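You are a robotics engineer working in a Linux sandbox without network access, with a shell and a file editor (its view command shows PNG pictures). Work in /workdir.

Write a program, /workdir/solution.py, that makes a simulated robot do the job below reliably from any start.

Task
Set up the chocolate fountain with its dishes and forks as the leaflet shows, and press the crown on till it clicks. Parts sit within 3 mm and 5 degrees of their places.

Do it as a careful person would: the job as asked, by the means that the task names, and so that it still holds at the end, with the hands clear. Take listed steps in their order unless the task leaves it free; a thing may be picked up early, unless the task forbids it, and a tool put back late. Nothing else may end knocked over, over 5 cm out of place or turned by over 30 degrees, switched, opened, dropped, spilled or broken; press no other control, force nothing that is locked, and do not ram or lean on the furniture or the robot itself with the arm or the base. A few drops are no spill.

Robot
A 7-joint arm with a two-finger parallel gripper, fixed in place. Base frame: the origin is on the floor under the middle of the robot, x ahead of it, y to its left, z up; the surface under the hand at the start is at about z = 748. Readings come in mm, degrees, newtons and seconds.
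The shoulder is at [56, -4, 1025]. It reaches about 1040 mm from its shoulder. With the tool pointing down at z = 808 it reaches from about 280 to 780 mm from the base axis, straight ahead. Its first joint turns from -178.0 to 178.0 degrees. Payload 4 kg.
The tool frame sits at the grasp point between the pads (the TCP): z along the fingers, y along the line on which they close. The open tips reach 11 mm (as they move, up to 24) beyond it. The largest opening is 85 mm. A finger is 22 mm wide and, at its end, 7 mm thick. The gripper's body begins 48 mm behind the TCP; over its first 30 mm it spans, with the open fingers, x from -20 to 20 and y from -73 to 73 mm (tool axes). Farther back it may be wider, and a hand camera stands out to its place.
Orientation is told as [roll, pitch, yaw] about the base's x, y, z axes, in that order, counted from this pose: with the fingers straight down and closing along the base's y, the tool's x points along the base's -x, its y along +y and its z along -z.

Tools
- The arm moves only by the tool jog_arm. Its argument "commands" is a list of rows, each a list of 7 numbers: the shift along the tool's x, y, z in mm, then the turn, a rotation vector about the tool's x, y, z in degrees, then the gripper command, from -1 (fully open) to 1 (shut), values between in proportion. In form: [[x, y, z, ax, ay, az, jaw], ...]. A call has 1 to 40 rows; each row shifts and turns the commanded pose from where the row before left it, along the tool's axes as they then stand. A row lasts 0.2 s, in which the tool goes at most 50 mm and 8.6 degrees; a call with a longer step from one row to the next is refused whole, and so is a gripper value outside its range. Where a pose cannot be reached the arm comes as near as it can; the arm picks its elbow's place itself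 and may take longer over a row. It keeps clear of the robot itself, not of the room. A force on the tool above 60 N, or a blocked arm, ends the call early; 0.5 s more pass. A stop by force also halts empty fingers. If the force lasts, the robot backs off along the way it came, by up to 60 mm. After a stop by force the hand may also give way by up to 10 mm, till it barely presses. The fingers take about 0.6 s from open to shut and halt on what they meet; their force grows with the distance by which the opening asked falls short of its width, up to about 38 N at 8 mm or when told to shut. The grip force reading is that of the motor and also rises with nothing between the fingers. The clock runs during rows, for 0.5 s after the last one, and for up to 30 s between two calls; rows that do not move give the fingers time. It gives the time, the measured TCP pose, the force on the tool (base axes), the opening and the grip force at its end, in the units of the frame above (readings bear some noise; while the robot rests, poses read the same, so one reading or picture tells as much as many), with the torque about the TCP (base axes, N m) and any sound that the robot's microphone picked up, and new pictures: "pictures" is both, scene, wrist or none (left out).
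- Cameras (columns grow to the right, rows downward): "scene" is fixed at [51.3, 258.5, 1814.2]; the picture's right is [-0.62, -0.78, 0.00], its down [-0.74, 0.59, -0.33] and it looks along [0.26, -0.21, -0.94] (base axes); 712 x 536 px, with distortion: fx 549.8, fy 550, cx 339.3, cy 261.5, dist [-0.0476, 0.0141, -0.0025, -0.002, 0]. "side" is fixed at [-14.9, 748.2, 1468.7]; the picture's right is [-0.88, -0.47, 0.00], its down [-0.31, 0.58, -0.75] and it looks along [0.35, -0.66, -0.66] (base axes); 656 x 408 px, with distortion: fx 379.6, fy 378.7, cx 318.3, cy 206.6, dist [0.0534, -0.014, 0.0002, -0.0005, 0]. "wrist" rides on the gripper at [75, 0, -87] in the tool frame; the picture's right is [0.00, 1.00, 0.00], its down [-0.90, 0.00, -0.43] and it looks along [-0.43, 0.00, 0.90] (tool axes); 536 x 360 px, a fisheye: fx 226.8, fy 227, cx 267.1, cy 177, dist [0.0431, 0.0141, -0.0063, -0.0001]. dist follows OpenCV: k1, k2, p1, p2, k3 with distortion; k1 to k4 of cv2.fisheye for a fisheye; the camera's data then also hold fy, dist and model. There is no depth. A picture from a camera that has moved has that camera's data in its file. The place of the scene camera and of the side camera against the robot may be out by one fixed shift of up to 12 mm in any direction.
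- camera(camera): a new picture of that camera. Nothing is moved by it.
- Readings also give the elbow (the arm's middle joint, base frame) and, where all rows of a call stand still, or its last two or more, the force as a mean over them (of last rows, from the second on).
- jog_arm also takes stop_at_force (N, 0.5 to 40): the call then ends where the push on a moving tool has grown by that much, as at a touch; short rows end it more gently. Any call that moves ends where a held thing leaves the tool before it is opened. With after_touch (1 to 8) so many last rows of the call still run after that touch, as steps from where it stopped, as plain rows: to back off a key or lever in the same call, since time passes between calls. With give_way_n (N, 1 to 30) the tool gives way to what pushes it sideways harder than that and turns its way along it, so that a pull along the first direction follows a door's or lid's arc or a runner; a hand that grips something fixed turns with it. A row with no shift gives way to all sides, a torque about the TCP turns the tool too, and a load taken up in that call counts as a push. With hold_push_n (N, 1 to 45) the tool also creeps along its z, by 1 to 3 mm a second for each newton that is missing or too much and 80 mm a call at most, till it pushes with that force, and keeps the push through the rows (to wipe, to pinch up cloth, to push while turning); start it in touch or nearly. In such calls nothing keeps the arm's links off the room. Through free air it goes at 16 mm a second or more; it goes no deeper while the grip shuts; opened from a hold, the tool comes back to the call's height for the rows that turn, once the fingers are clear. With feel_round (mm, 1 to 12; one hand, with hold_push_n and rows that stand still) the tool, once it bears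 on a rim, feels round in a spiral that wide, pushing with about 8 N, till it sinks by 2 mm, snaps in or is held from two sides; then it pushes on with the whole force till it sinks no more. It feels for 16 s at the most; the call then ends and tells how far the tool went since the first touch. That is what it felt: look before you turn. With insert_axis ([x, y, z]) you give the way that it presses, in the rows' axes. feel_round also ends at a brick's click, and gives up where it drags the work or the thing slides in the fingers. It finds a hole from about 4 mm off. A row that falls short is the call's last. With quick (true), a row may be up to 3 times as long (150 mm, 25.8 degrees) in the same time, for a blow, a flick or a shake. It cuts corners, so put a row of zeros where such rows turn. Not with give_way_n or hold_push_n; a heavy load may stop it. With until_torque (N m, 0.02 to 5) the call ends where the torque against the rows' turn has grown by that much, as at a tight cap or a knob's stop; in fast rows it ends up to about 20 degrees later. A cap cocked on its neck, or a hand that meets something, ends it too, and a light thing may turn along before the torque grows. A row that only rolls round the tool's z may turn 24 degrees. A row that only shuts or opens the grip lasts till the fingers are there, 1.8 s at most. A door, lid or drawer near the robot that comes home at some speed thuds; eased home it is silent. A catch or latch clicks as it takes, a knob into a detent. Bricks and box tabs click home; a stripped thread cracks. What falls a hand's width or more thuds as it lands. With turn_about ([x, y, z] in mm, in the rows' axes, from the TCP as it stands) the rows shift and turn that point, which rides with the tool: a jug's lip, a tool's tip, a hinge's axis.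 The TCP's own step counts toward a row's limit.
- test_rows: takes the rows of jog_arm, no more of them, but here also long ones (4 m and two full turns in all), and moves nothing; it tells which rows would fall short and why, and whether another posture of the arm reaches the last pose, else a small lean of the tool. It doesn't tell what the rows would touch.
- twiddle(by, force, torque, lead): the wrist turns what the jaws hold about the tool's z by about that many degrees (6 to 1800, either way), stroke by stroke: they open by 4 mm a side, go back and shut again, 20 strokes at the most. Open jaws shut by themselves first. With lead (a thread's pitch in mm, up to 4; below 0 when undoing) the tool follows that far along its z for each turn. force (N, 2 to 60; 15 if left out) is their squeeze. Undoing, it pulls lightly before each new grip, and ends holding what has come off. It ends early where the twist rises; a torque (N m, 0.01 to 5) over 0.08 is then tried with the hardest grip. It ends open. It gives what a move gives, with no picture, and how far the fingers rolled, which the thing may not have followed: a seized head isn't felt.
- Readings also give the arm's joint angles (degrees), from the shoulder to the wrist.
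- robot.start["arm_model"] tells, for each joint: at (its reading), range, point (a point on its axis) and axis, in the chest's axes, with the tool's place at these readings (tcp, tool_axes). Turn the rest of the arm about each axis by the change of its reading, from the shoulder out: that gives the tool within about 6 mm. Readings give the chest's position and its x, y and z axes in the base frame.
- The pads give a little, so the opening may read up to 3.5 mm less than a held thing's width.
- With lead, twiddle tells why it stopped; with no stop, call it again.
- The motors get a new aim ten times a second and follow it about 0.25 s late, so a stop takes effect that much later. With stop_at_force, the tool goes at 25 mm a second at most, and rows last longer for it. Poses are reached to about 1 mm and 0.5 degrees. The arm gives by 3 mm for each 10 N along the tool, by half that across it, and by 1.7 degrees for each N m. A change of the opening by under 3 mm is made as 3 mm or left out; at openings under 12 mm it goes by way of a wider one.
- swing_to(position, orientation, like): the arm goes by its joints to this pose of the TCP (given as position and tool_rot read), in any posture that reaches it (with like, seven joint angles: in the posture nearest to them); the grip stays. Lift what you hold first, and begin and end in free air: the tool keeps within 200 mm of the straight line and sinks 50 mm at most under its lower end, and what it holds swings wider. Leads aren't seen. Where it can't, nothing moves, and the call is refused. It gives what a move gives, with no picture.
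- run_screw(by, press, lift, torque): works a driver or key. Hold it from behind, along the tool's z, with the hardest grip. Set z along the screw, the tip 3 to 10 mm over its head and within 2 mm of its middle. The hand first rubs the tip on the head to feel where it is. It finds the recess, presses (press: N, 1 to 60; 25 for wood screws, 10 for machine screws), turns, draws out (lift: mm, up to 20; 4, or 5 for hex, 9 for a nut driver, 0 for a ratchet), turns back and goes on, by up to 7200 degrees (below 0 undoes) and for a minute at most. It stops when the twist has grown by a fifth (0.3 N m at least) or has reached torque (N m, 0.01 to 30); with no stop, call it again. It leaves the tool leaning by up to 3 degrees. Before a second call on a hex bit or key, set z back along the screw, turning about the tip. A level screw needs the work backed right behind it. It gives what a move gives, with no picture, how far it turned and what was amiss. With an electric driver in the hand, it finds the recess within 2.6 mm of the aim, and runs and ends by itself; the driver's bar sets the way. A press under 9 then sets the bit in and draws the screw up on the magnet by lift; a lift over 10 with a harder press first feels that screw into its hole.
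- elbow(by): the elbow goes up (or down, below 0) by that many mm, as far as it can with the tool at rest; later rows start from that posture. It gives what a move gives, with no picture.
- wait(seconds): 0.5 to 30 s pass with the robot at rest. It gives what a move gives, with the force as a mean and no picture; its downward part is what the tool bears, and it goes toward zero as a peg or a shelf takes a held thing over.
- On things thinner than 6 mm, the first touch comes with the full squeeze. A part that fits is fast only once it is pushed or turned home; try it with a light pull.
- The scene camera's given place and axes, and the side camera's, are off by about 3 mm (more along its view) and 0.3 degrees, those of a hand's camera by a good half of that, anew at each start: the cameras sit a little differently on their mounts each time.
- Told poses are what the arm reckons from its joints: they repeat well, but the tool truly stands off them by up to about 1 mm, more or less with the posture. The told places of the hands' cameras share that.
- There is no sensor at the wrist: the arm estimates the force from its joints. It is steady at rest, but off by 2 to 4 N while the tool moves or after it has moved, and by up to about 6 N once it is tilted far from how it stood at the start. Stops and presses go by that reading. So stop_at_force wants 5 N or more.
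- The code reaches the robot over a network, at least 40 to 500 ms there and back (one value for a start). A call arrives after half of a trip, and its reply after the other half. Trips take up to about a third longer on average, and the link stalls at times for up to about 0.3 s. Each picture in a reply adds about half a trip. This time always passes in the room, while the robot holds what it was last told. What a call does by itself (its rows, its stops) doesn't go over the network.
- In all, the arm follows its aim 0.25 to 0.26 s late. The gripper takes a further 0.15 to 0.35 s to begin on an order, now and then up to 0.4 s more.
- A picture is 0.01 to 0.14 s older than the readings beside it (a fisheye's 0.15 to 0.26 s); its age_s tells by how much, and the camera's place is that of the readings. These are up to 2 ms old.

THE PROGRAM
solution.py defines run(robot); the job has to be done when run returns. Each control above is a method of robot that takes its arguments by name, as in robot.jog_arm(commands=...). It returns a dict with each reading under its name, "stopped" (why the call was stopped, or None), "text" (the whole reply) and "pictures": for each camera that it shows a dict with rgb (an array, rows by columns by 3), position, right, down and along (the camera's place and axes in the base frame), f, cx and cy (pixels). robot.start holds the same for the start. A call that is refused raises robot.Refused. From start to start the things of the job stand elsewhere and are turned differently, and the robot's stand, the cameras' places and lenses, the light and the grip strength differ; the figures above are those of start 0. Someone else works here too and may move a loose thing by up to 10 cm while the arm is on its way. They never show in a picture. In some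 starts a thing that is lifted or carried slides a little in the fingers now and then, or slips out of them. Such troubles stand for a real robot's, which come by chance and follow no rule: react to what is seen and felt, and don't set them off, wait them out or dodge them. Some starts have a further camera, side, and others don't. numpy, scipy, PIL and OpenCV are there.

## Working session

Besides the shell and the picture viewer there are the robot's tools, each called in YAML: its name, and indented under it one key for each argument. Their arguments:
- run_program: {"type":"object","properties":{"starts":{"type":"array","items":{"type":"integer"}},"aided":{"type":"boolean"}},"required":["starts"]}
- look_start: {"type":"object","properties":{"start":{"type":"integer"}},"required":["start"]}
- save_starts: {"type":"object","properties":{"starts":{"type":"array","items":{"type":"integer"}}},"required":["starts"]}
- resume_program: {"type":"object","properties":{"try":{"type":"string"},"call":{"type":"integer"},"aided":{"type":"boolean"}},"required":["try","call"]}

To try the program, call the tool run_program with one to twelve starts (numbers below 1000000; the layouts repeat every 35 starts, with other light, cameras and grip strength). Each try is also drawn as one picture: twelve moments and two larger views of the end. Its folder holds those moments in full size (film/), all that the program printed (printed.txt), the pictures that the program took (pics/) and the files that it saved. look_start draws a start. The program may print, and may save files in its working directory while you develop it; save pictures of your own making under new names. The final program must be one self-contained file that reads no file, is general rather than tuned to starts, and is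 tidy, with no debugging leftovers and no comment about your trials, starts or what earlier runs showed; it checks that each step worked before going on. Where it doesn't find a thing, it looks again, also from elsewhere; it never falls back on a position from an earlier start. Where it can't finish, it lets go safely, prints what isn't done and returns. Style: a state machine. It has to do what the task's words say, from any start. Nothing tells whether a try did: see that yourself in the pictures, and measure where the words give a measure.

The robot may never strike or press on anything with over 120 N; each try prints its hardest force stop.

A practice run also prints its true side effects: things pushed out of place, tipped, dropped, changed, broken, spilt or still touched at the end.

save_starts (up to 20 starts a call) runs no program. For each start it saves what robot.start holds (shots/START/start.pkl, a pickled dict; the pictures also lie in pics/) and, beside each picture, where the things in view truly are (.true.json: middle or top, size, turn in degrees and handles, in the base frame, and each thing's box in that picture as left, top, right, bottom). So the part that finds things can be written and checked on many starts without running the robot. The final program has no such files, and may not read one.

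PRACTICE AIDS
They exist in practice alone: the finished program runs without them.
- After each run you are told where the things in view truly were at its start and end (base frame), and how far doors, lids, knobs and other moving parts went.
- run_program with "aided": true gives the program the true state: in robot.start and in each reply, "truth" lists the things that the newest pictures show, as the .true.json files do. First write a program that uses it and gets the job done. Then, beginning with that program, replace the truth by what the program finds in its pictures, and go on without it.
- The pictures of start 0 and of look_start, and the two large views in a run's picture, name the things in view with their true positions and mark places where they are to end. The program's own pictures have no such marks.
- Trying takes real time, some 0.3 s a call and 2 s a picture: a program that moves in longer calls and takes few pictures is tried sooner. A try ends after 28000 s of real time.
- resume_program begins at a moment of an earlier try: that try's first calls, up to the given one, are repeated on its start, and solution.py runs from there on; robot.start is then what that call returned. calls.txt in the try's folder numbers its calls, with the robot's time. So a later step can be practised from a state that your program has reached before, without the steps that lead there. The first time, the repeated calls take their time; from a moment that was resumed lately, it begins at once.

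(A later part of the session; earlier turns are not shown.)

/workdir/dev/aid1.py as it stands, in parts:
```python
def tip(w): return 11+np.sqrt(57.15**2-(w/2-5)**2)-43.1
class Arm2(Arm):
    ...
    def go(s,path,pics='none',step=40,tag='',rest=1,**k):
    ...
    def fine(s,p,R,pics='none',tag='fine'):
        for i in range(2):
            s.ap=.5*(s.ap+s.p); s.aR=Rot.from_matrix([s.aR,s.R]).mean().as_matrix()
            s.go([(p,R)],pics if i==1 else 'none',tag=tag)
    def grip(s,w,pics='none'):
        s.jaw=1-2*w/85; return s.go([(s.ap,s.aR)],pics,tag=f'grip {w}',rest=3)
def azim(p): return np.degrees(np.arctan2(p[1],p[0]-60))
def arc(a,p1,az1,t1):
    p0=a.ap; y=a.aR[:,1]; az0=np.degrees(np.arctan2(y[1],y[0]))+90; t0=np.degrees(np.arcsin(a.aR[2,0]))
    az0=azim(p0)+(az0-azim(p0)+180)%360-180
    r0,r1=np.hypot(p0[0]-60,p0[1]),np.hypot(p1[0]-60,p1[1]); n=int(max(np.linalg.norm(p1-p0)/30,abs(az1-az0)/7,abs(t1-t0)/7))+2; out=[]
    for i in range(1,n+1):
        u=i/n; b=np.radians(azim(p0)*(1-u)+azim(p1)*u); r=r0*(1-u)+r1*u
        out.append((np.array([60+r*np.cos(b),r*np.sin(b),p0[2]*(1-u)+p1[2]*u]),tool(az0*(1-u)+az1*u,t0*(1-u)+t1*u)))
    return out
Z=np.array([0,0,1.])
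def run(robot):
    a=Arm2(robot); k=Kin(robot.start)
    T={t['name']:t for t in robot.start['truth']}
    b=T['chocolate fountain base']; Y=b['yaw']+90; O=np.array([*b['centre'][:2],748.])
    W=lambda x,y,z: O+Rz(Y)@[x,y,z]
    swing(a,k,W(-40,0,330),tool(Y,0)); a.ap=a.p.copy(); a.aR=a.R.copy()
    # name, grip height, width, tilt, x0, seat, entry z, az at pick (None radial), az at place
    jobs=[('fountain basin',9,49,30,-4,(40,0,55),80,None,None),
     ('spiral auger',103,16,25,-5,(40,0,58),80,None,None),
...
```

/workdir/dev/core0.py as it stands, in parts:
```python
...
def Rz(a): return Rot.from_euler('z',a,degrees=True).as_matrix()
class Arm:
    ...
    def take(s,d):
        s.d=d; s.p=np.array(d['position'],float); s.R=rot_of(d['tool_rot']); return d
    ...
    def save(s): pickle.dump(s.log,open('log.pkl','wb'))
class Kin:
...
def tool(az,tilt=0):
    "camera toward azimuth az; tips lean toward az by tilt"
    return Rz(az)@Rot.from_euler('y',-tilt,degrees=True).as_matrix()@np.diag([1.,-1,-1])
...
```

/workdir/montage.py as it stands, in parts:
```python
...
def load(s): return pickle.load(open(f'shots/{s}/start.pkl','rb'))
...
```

```bash
cd /workdir; cat dev/cam0.py; cat dev/meas.py; cat truth.py; cat mont.py; ls runs/006_start14/pics | head -100; cat shots/14/pics/000_scene.true.json | head -80
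```

```text
import numpy as np, cv2, json, pickle
class Cam:
    def __init__(s,p):
        s.rgb=p.get('rgb'); s.pos=np.array(p['position'],float)
        M=np.array([p['right'],p['down'],p['along']],float); u,_,vt=np.linalg.svd(M); s.M=u@vt
        s.f=np.array([p['f'],p.get('fy',p['f'])]); s.c=np.array([p['cx'],p['cy']]); s.k=np.array(p['dist'],float); s.fish=p['model']=='fisheye'
    def project(s,P):
        q=(np.asarray(P,float)-s.pos)@s.M.T; k=s.k
        if s.fish:
            r=np.hypot(q[...,0],q[...,1])+1e-9; t=np.arctan2(r,q[...,2]); t2=t*t
            xy=q[...,:2]*(t*(1+t2*(k[0]+t2*(k[1]+t2*(k[2]+t2*k[3]))))/r)[...,None]
        else:
            x,y=q[...,0]/q[...,2],q[...,1]/q[...,2]; r2=x*x+y*y; g=1+r2*(k[0]+r2*(k[1]+r2*k[4]))
            xy=np.stack([x*g+2*k[2]*x*y+k[3]*(r2+2*x*x),y*g+k[2]*(r2+2*y*y)+2*k[3]*x*y],-1)
        return xy*s.f+s.c
    def ray(s,uv):
        uv=np.asarray(uv,float); K=np.array([[s.f[0],0,s.c[0]],[0,s.f[1],s.c[1]],[0,0,1]])
        fn=cv2.fisheye.undistortPoints if s.fish else cv2.undistortPoints
        xy=fn(uv.reshape(-1,1,2),K,s.k).reshape(uv.shape)
        d=np.concatenate([xy,np.ones(uv.shape[:-1]+(1,))],-1)@s.M
        return d/np.linalg.norm(d,axis=-1,keepdims=True)
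    def at_z(s,uv,z):
        d=s.ray(uv); return s.pos+d*((z-s.pos[2])/d[...,2])[...,None]
    def sample(s,P,img=None):
        uv=s.project(P).astype(np.float32)
        return cv2.remap(s.rgb if img is None else img,uv[...,0],uv[...,1],cv2.INTER_CUBIC)
def loadcam(png):
    p=json.load(open(png[:-4]+'.json')); p['rgb']=cv2.imread(png)[:,:,::-1].copy(); return Cam(p)
def tri(cams,uvs):
    A=np.zeros((3,3));b=np.zeros(3)
    for c,uv in zip(cams,uvs):
        d=c.ray(np.array(uv,float)); Q=np.eye(3)-np.outer(d,d); A+=Q; b+=Q@c.pos
    P=np.linalg.solve(A,b); return P,[np.round(c.project(P)-uv,1) for c,uv in zip(cams,uvs)]
import sys; sys.path.insert(0,'/workdir/dev')
from cam0 import *
from core0 import Rz
from scipy.spatial.transform import Rotation as Rot
from scipy.optimize import least_squares
from scipy.ndimage import map_coordinates
import copy
np.set_printoptions(precision=2,suppress=True,linewidth=150)
def corrected(c,m):
    d=copy.copy(c); d.pos=c.pos+m[:3]@c.M; d.M=Rot.from_rotvec(np.radians(m[3:])).as_matrix().T@c.M; return d
def circ(c,r,n=48):
    a=np.arange(n)*2*np.pi/n
    return c+r*np.stack([np.cos(a),np.sin(a),0*a],1),np.stack([-np.sin(a),np.cos(a),0*a],1)
def edges(c,P,T,w):
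    if not hasattr(c,'g'): c.g=cv2.GaussianBlur(np.sqrt(c.rgb.astype(np.float32)/255),(0,0),.6)
    uv=c.project(P); t=c.project(P+T*.1)-uv; t/=np.linalg.norm(t,axis=1,keepdims=True); n=np.stack([t[:,1],-t[:,0]],1)
    s=np.arange(-w-.5,w+.51,.25); q=(uv[:,None]+n[:,None]*s[None,:,None]).astype(np.float32)
    I=np.stack([map_coordinates(c.g[...,k],[q[...,1],q[...,0]],order=1) for k in range(3)],-1)
    G=np.linalg.norm(I[:,4:]-I[:,:-4],axis=-1); s=s[2:-2]
    j=G.argmax(1); ok=(j>0)&(j<len(s)-1)&(G.max(1)>.02)&(uv[:,0]>3)&(uv[:,0]<532)&(uv[:,1]>3)&(uv[:,1]<356)&(I.min(-1).max(1)>.2)
    W=np.maximum(G-.8*G.max(1,keepdims=True),0)+1e-9; off=(W*s).sum(1)/W.sum(1)
    return uv+n*off[:,None],n,ok
def solve(cams,build,par,fixed=(),iters=(3,2.5,2,1.5,1.5)):
    keys=[k for k in par if k not in fixed]
    for w in iters:
        C={n:corrected(c,np.array([par['m%d'%i] for i in range(6)])) for n,c in cams.items()}
        E=[edges(C[n],P,T,w) for n,P,T in build(par)]
        def res(x):
            p=dict(par); p.update(zip(keys,x)); m=np.array([p['m%d'%i] for i in range(6)])
            C={n:corrected(c,m) for n,c in cams.items()}
            return np.concatenate([((C[n].project(P)-e)*nn).sum(1)[ok] for (n,P,T),(e,nn,ok) in zip(build(p),E)]+[m/[4,4,4,.4,.4,.4],(x-[par[k] for k in keys])*.02])
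        r=least_squares(res,[par[k] for k in keys],loss='cauchy',f_scale=.5,max_nfev=12); par.update(zip(keys,r.x))
    print('rms',np.median(np.abs(r.fun)),{k:round(float(v),2) for k,v in par.items()})
    return par
def draw(cams,build,par,out,sc=3):
    m=np.array([par['m%d'%i] for i in range(6)]); ims={}
    for n,P,T in build(par):
        im=ims.setdefault(n,cv2.resize(cams[n].rgb[:,:,::-1],None,fx=sc,fy=sc,interpolation=cv2.INTER_CUBIC))
        for u in corrected(cams[n],m).project(P): cv2.circle(im,tuple(((u+.5)*sc-.5).round().astype(int)),1,(0,255,0),-1)
    return ims
import json,glob,numpy as np
def truth(s):
    T={}
    for f in glob.glob(f'shots/{s}/pics/*.true.json'):
        for t in json.load(open(f))['things']: T[t['name']]=t
    return T
if __name__=='__main__':
  names=None
  for s in range(35):
    T=truth(s)
    b=T['chocolate fountain base']; a=np.radians(b['yaw']+90); R=np.array([[np.cos(a),np.sin(a)],[-np.sin(a),np.cos(a)]])
    out=f"{s} base {b['centre']} yaw {b['yaw']+90} n={len(T)} |"
    for n,t in sorted(T.items()):
        p=R@(np.array(t['centre'][:2])-b['centre'][:2])
        if t['tilt']>0 or t['foot_top_z'][0]-b['foot_top_z'][0]<10 and t is not b: out+=f" {n.replace('fountain ','')}({p[0]:.0f},{p[1]:.0f},z{t['foot_top_z'][0]-b['foot_top_z'][0]:.0f},t{t['tilt']})"
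    print(out)
import sys,cv2,numpy as np
# usage: mont.py out scale cols files...
out,sc,cols=sys.argv[1],float(sys.argv[2]),int(sys.argv[3])
ims=[]
for f in sys.argv[4:]:
    im=cv2.resize(cv2.imread(f),None,fx=sc,fy=sc,interpolation=cv2.INTER_CUBIC)
    cv2.putText(im,f.split('/')[-1][:-4],(5,20),0,0.6,(0,255,255),2); ims.append(im)
h=max(i.shape[0] for i in ims); w=max(i.shape[1] for i in ims)
ims=[cv2.copyMakeBorder(i,0,h-i.shape[0],0,w-i.shape[1],0) for i in ims]
while len(ims)%cols: ims.append(ims[0]*0)
cv2.imwrite(out,np.vstack([np.hstack(ims[i:i+cols]) for i in range(0,len(ims),cols)]),[1,90])
000_scene.json
000_scene.png
000_side.json
000_side.png
000_wrist.json
000_wrist.png
007_wrist.json
007_wrist.png
009_wrist.json
009_wrist.png
011_wrist.json
011_wrist.png
016_wrist.json
016_wrist.png
017_wrist.json
017_wrist.png
020_wrist.json
020_wrist.png
025_wrist.json
025_wrist.png
027_wrist.json
027_wrist.png
029_wrist.json
029_wrist.png
034_wrist.json
034_wrist.png
035_wrist.json
035_wrist.png
038_wrist.json
038_wrist.png
043_wrist.json
043_wrist.png
045_wrist.json
045_wrist.png
047_wrist.json
047_wrist.png
052_wrist.json
052_wrist.png
053_wrist.json
053_wrist.png
056_wrist.json
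056_wrist.png
061_wrist.json
061_wrist.png
063_wrist.json
063_wrist.png
065_wrist.json
065_wrist.png
070_wrist.json
070_wrist.png
071_wrist.json
071_wrist.png
074_wrist.json
074_wrist.png
079_wrist.json
079_wrist.png
081_wrist.json
081_wrist.png
082_wrist.json
082_wrist.png
087_wrist.json
087_wrist.png
089_wrist.json
089_wrist.png
091_wrist.json
091_wrist.png
096_wrist.json
096_wrist.png
099_wrist.json
099_wrist.png
100_wrist.json
100_wrist.png
105_wrist.json
105_wrist.png
106_wrist.json
106_wrist.png
108_wrist.json
108_wrist.png
113_wrist.json
113_wrist.png
116_wrist.json
116_wrist.png
117_wrist.json
117_wrist.png
122_wrist.json
122_wrist.png
123_wrist.json
123_wrist.png
125_wrist.json
125_wrist.png
126_scene.json
126_scene.png
126_wrist.json
126_wrist.png
{"time_s": 0.0, "things": [{"name": "chocolate fountain base", "centre": [370.0, 424.0, 786.0], "size": [260.0, 244.0, 76.0], "yaw": -45.0, "tilt": 0, "foot_top_z": [748.0, 824.0], "box": [173, 162, 344, 305]}, {"name": "fountain basin", "centre": [136.0, 737.0, 775.0], "size": [140.0, 136.0, 30.0], "yaw": -41.0, "tilt": 0, "foot_top_z": [760.0, 790.0], "box": [67, 336, 141, 410]}, {"name": "spiral auger", "centre": [646.0, 276.0, 825.0], "size": [16.0, 16.0, 130.0], "yaw": -45.0, "tilt": 0, "foot_top_z": [760.0, 890.0], "box": [311, 82, 321, 118]}, {"name": "fountain tower", "centre": [582.0, 339.0, 828.0], "size": [41.0, 39.0, 136.0], "yaw": -45.0, "tilt": 0, "foot_top_z": [760.0, 896.0], "box": [278, 107, 301, 153]}, {"name": "large fountain tier", "centre": [138.0, 540.0, 776.0], "size": [120.0, 114.0, 33.0], "yaw": -41.0, "tilt": 0, "foot_top_z": [760.0, 793.0]}, {"name": "middle fountain tier", "centre": [20.0, 629.0, 775.0], "size": [98.0, 93.0, 30.0], "yaw": -41.0, "tilt": 0, "foot_top_z": [760.0, 790.0], "box":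 [141, 406, 192, 455]}, {"name": "small fountain tier", "centre": [260.0, 654.0, 773.0], "size": [76.0, 72.0, 27.0], "yaw": -41.0, "tilt": 0, "foot_top_z": [760.0, 787.0], "box": [130, 288, 164, 325]}, {"name": "strawberry dish", "centre": [533.0, 114.0, 780.0], "size": [48.0, 48.0, 41.0], "yaw": -45.0, "tilt": 0, "foot_top_z": [760.0, 801.0], "box": [387, 138, 410, 164]}, {"name": "marshmallow dish", "centre": [439.0, 207.0, 780.0], "size": [48.0, 48.0, 41.0], "yaw": -45.0, "tilt": 0, "foot_top_z": [760.0, 801.0], "box": [349, 184, 372, 211]}, {"name": "banana dish", "centre": [576.0, 44.0, 780.0], "size": [48.0, 48.0, 41.0], "yaw": -151.0, "tilt": 0, "foot_top_z": [760.0, 801.0], "box": [416, 116, 441, 142]}, {"name": "fudge dish", "centre": [486.0, 160.0, 780.0], "size": [48.0, 48.0, 41.0], "yaw": -45.0, "tilt": 0, "foot_top_z": [760.0, 801.0], "box": [368, 161, 392, 187]}, {"name": "blue dipping fork", "centre": [650.0, 139.0, 814.0], "size": [13.0, 13.0, 102.0], "yaw": -45.0, "tilt": 0, "foot_top_z": [763.0, 865.0], "box": [378, 79, 386, 97]}, {"name": "green dipping fork", "centre": [556.0, 232.0, 814.0], "size": [13.0, 13.0, 102.0], "yaw": -45.0, "tilt": 0, "foot_top_z": [763.0, 865.0], "box": [339, 125, 345, 142]}, {"name": "orange dipping fork", "centre": [509.0, 278.0, 814.0], "size": [13.0, 13.0, 102.0], "yaw": -45.0, "tilt": 0, "foot_top_z": [763.0, 865.0], "box": [318, 150, 325, 166]}, {"name": "purple dipping fork", "centre": [603.0, 185.0, 814.0], "size": [13.0, 13.0, 102.0], "yaw": -45.0, "tilt": 0, "foot_top_z": [763.0, 865.0], "box": [358, 102, 366, 119]}, {"name": "fountain crown", "centre": [710.0, 213.0, 772.0], "size": [42.0, 42.0, 24.0], "yaw": -45.0, "tilt": 0, "foot_top_z": [760.0, 784.0], "box": [332, 71, 353, 93]}]}
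```

View /workdir/start0/pics/000_scene.png

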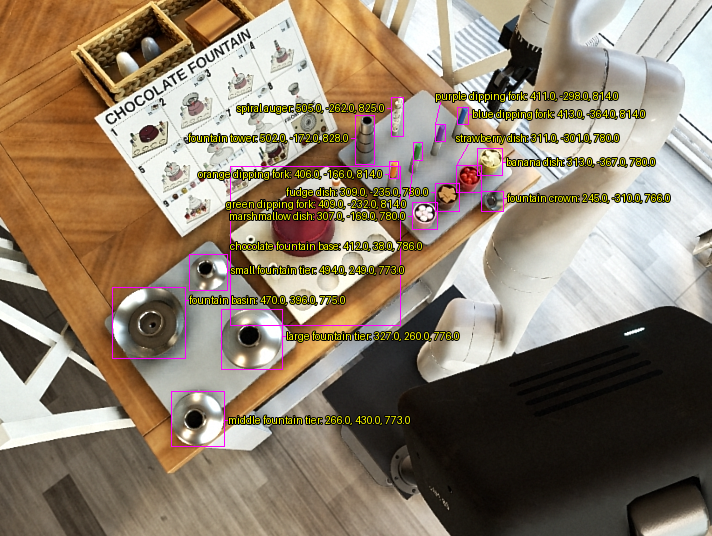

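```bash
cd /workdir; P=runs/006_start14/pics; python mont.py v/m1.jpg 1.2 3 $P/007_wrist.png $P/009_wrist.png $P/011_wrist.png $P/016_wrist.png $P/017_wrist.png $P/020_wrist.png $P/025_wrist.png $P/027_wrist.png $P/029_wrist.png $P/034_wrist.png $P/035_wrist.png $P/038_wrist.png;  python mont.py v/m2.jpg 1.2 3 $P/043_wrist.png $P/045_wrist.png $P/047_wrist.png $P/052_wrist.png $P/053_wrist.png $P/056_wrist.png $P/061_wrist.png $P/063_wrist.png $P/065_wrist.png $P/070_wrist.png $P/071_wrist.png $P/074_wrist.png; python mont.py v/m3.jpg 1.2 3 $P/079_wrist.png $P/081_wrist.png $P/087_wrist.png $P/089_wrist.png $P/096_wrist.png $P/099_wrist.png $P/105_wrist.png $P/108_wrist.png $P/113_wrist.png $P/117_wrist.png $P/122_wrist.png $P/125_wrist.png
```

```text
(no output)
```

View /workdir/v/m1.jpg

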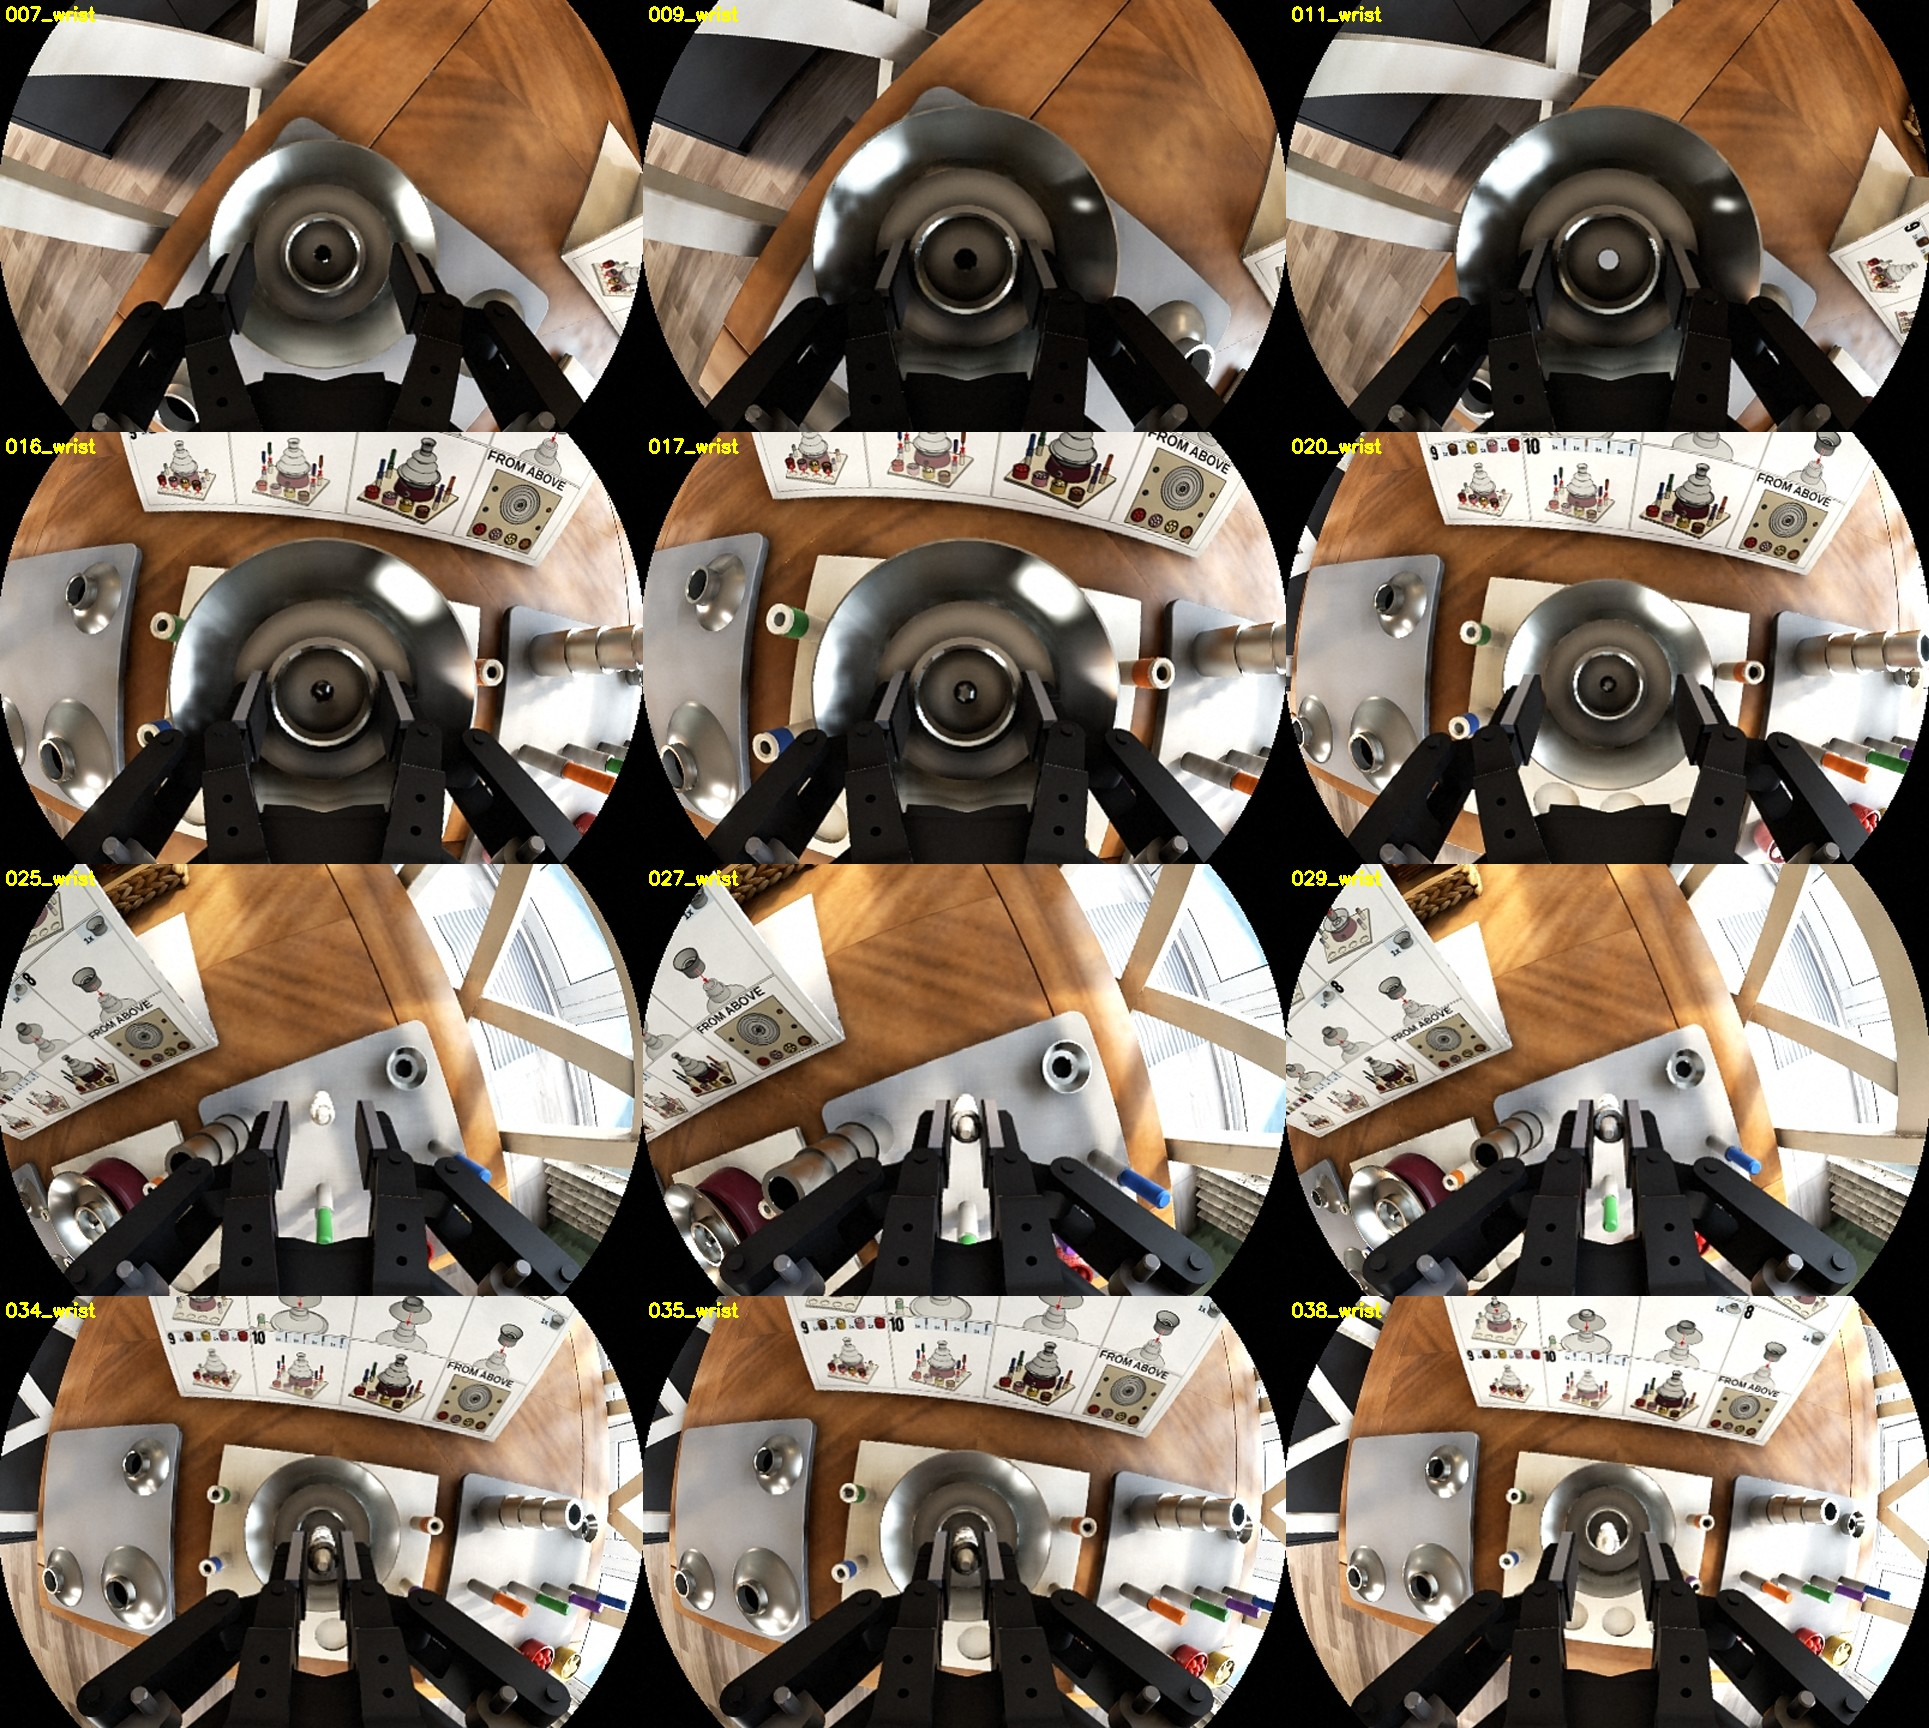

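View /workdir/v/m2.jpg

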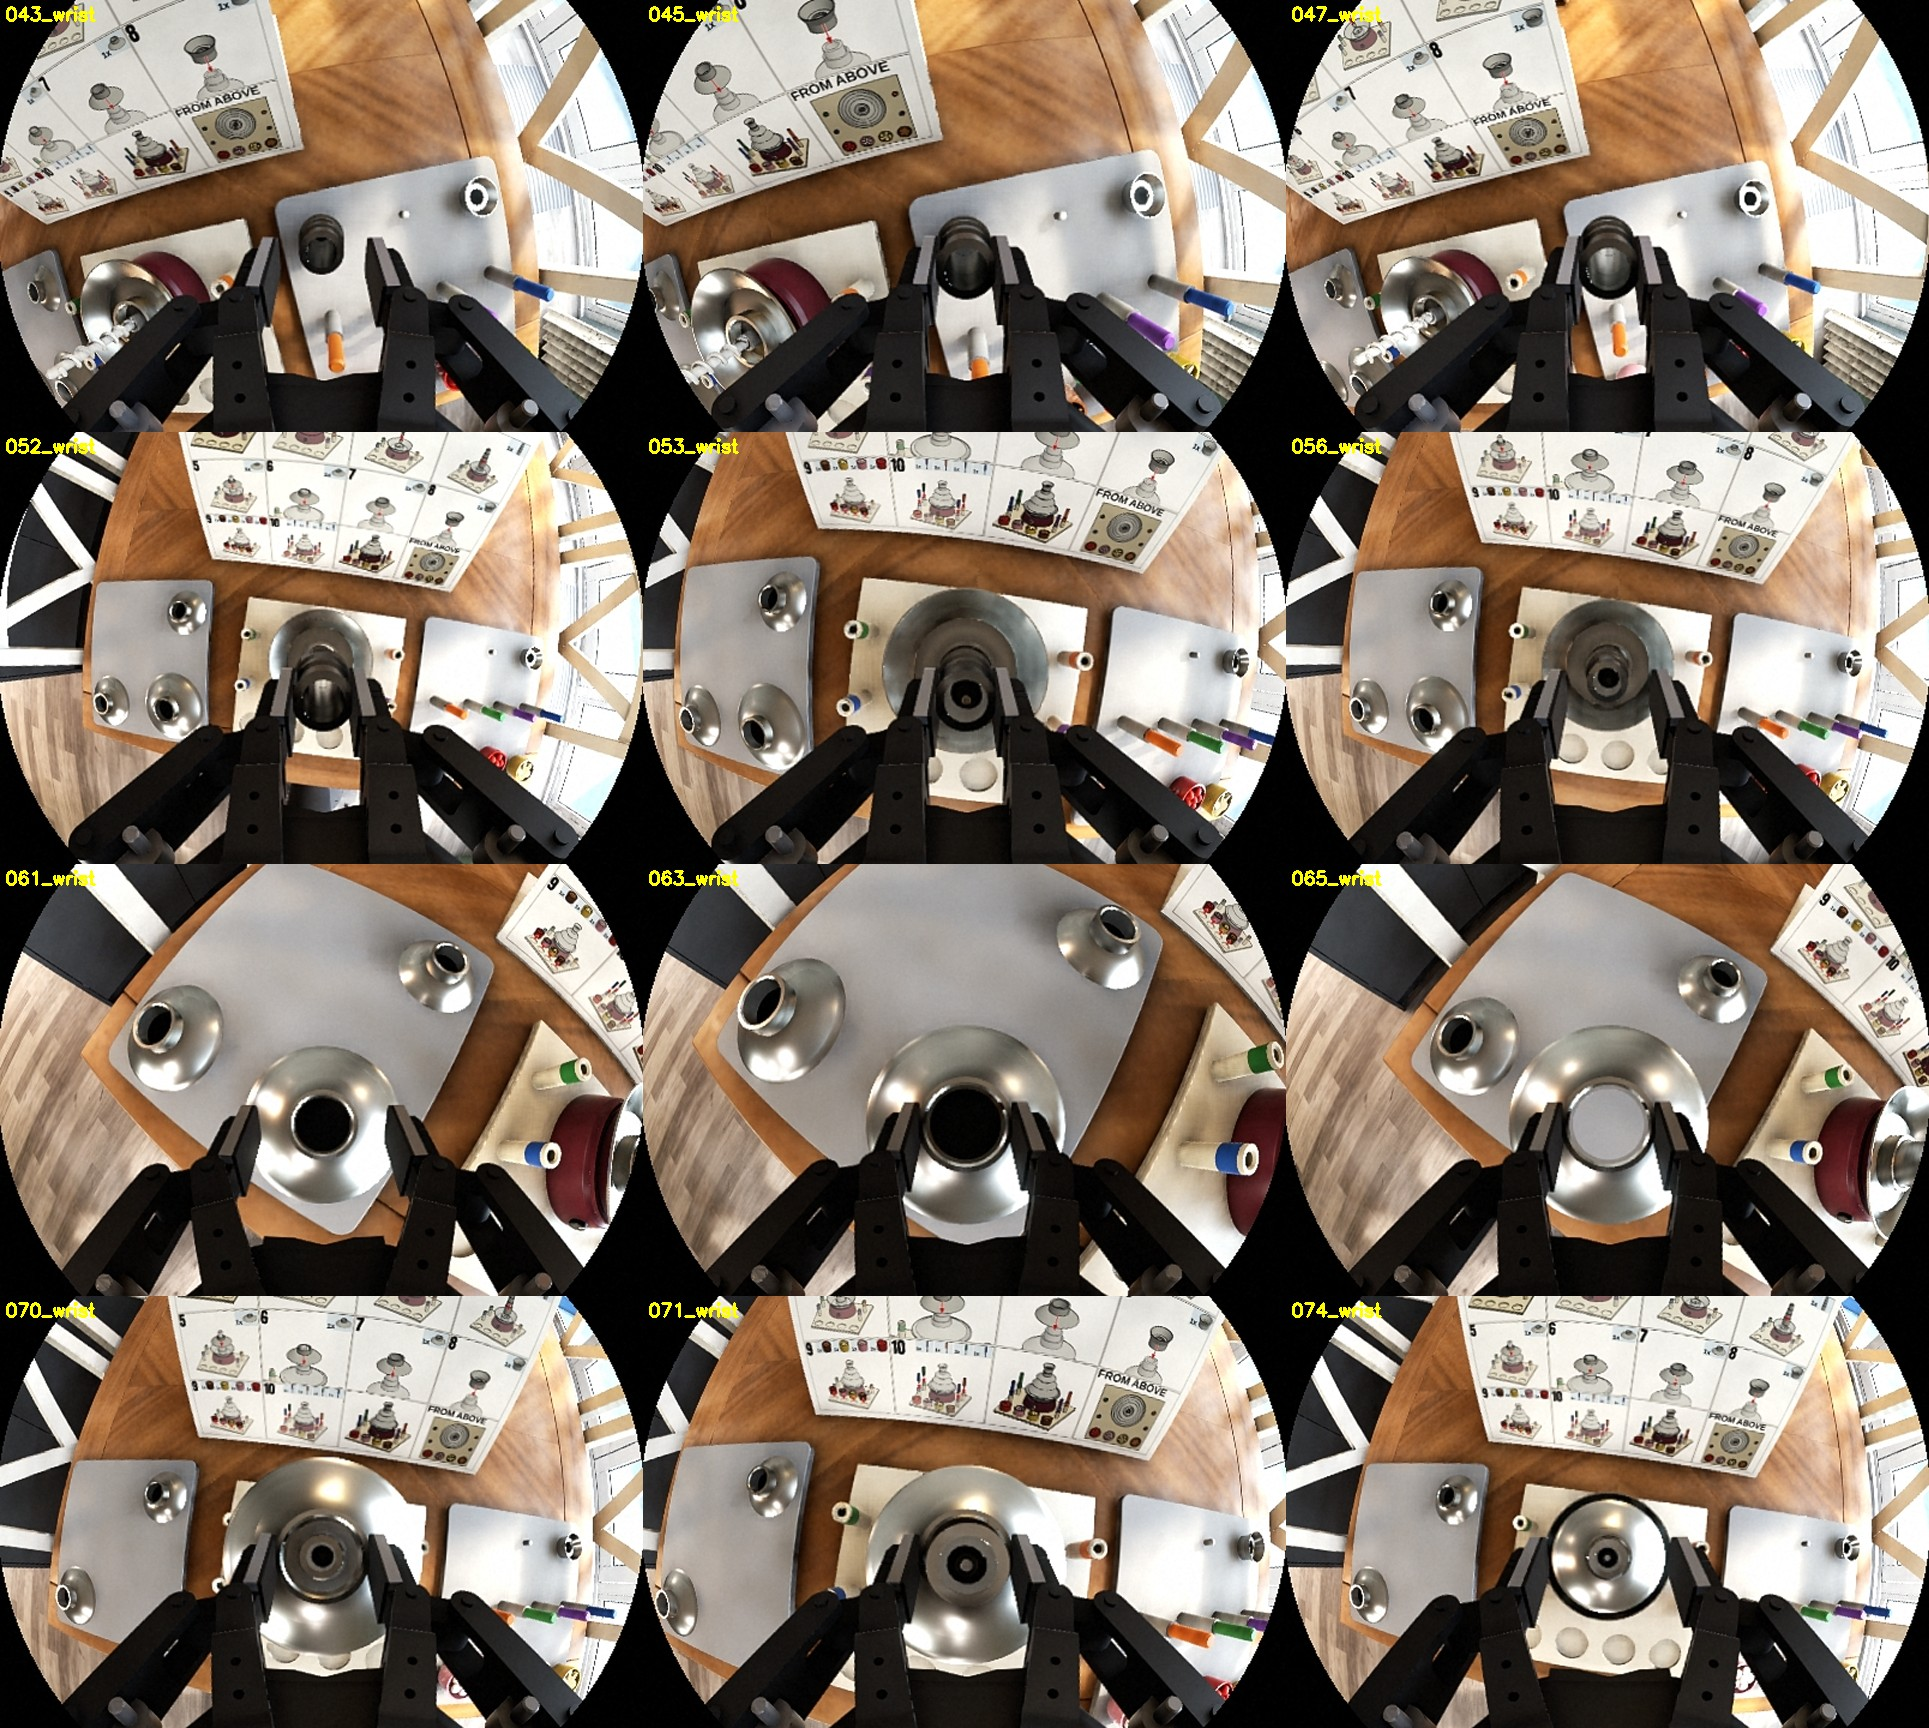

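View /workdir/v/m3.jpg

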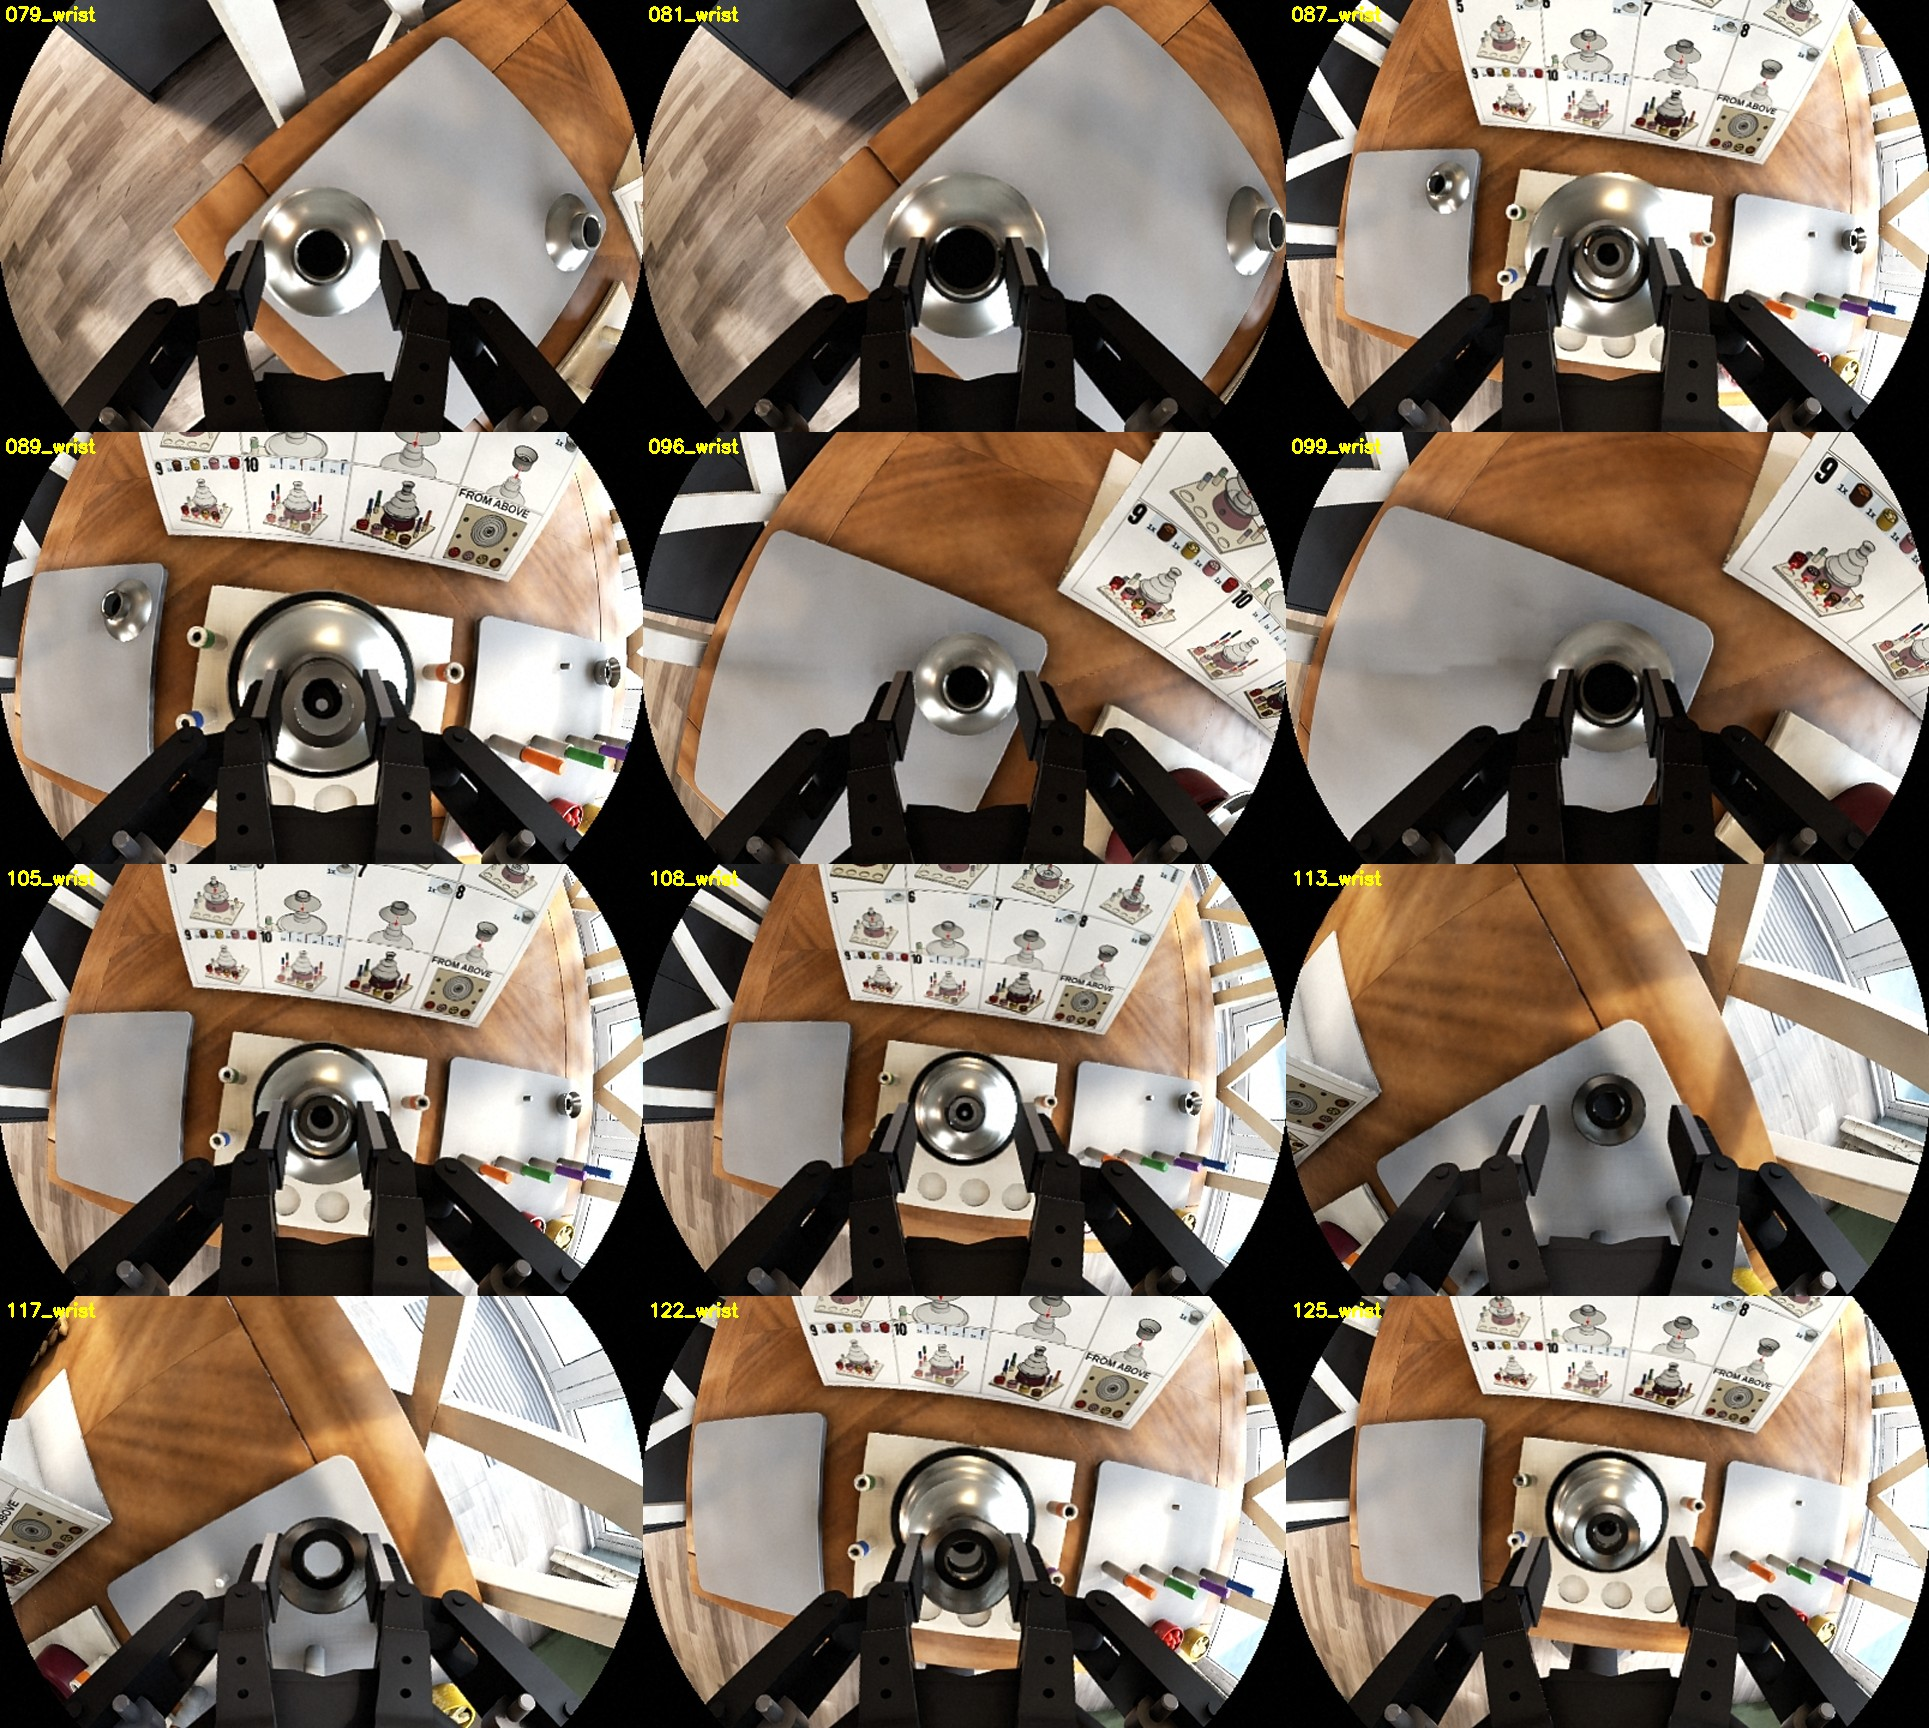

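```bash
cd /workdir; tail -5 runs/006_start14/calls.txt; cat > dev/aid2.py <<'EOF'
def run(robot):
    st=pickle.load(open('/workdir/shots/14/start.pkl','rb'))
    a=Arm2(robot); k=Kin(st)
    import json,glob
    T={}
    for f in glob.glob('/workdir/shots/14/pics/*.true.json'):
        for t in json.load(open(f))['things']: T[t['name']]=t
    b=T['chocolate fountain base']; Y=b['yaw']+90; O=np.array([*b['centre'][:2],748.])
    W=lambda x,y,z: O+Rz(Y)@[x,y,z]
    def tr(n):
        for t in a.d.get('truth',[]):
            if t['name']==n: print('TRUE',(Rz(Y).T@(np.array(t['centre'])-O)).round(1),t['tilt'],np.array(t['foot_top_z'])-748,t['yaw'])
    c=W(40,0,213); R=tool(azim(c),0); a.jaw=1-2*28/85
    a.go([(c+Z*(tip(28)+30),R)],'wrist'); a.fine(c+Z*(tip(28)+6),R)
    d=a.go([(c+Z*(tip(28)-5),R)],step=3,stop_at_force=6,tag='touch'); print(d['text'])
    for f in (10,20,30,40):
        d=a.take(robot.jog_arm(commands=[[0,0,0,0,0,0,a.jaw]]*6,hold_push_n=f,pictures='none')); print(f,d['text'][:600])
    a.ap=a.p.copy()
    a.go([(a.ap+Z*60,R)],'wrist'); tr('fountain crown')
    jobs=[]
    for i,n in enumerate(['strawberry','marshmallow','banana','fudge']): jobs.append((n+' dish',18,48,10,0,(-86,96-64*i,10),22,Y-75,Y-75))
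    for n,x,y in [('green',62,108),('blue',-12,108),('orange',62,-108),('purple',-12,-108)]: jobs.append((n+' dipping fork',77,13,15,-3,(x,y,16),73,Y,Y+(-60 if y>0 else 60)))
    for n,hg,w,tilt,x0,seat,entry,az0,az1 in jobs:
        print('=====',n)
        foot=np.array([*T[n]['centre'][:2],T[n]['foot_top_z'][0]]); H=T[n]['size'][2]
        az=azim(foot) if az0 is None else az0; R=tool(az,tilt); G=np.array([x0,0,tip(w)])
        p=foot+Z*hg-R@G
        a.jaw=1-2*(w+16)/85
        top=np.array([*p[:2],1000.])
        a.go([(np.array([*a.ap[:2],max(a.ap[2],1000)]),a.aR)]); a.go(arc(a,top,az,tilt)+[(p+Z*45,R)],tag='over')
        a.fine(p+Z*45,R,'wrist')
        a.go([(p,R)],step=5,tag='down',stop_at_force=8)
        a.grip(0,'wrist')
        off=a.R.T@(foot-a.p)
        a.go([(a.ap+Z*70,R)],'wrist',step=15,tag='lift')
        s=W(*seat); az=azim(s) if az1 is None else az1; R=tool(az,tilt); off[1]=0; q=s-R@off
        zc=max(748+(225 if 'dish' not in n else 160)-(R@off)[2],q[2]+entry-seat[2]+10)
        a.go([(np.array([*a.ap[:2],zc]),a.aR)],step=25); a.go(arc(a,np.array([*q[:2],zc]),az,tilt),step=30,tag='carry')
        a.go([(q+Z*(entry-seat[2]+10),R)],step=5,stop_at_force=8)
        a.fine(q+Z*(entry-seat[2]+3),R,'wrist')
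        a.go([(q-Z*8,R)],'wrist',step=5,tag='insert',stop_at_force=8)
        print('foot at',(Rz(Y).T@(a.p+a.R@off-O)).round(1))
        a.grip(w+14)
        a.go([(a.ap+Z*(60 if 'tier' not in n else 100),R)],'wrist',step=15,tag='up')
        tr(n)
    a.go([(np.array([*a.ap[:2],1050]),a.aR)],'both')
    a.save()
EOF
python - <<'EOF'
s=open('/workdir/dev/aid1.py').read()
open('/workdir/solution.py','w').write(open('/workdir/dev/core0.py').read()+s[:s.index('def run(')]+open('/workdir/dev/aid2.py').read())
EOF
```

```text
96 197.3 s jog_arm
97 199.0 s jog_arm
98 200.8 s jog_arm
99 202.3 s jog_arm
100 203.3 s jog_arm
```

resume_program:
  try: "006_start14"
  call: 126
  aided: true

```text
refused: call: 1 to 100 in that try
```

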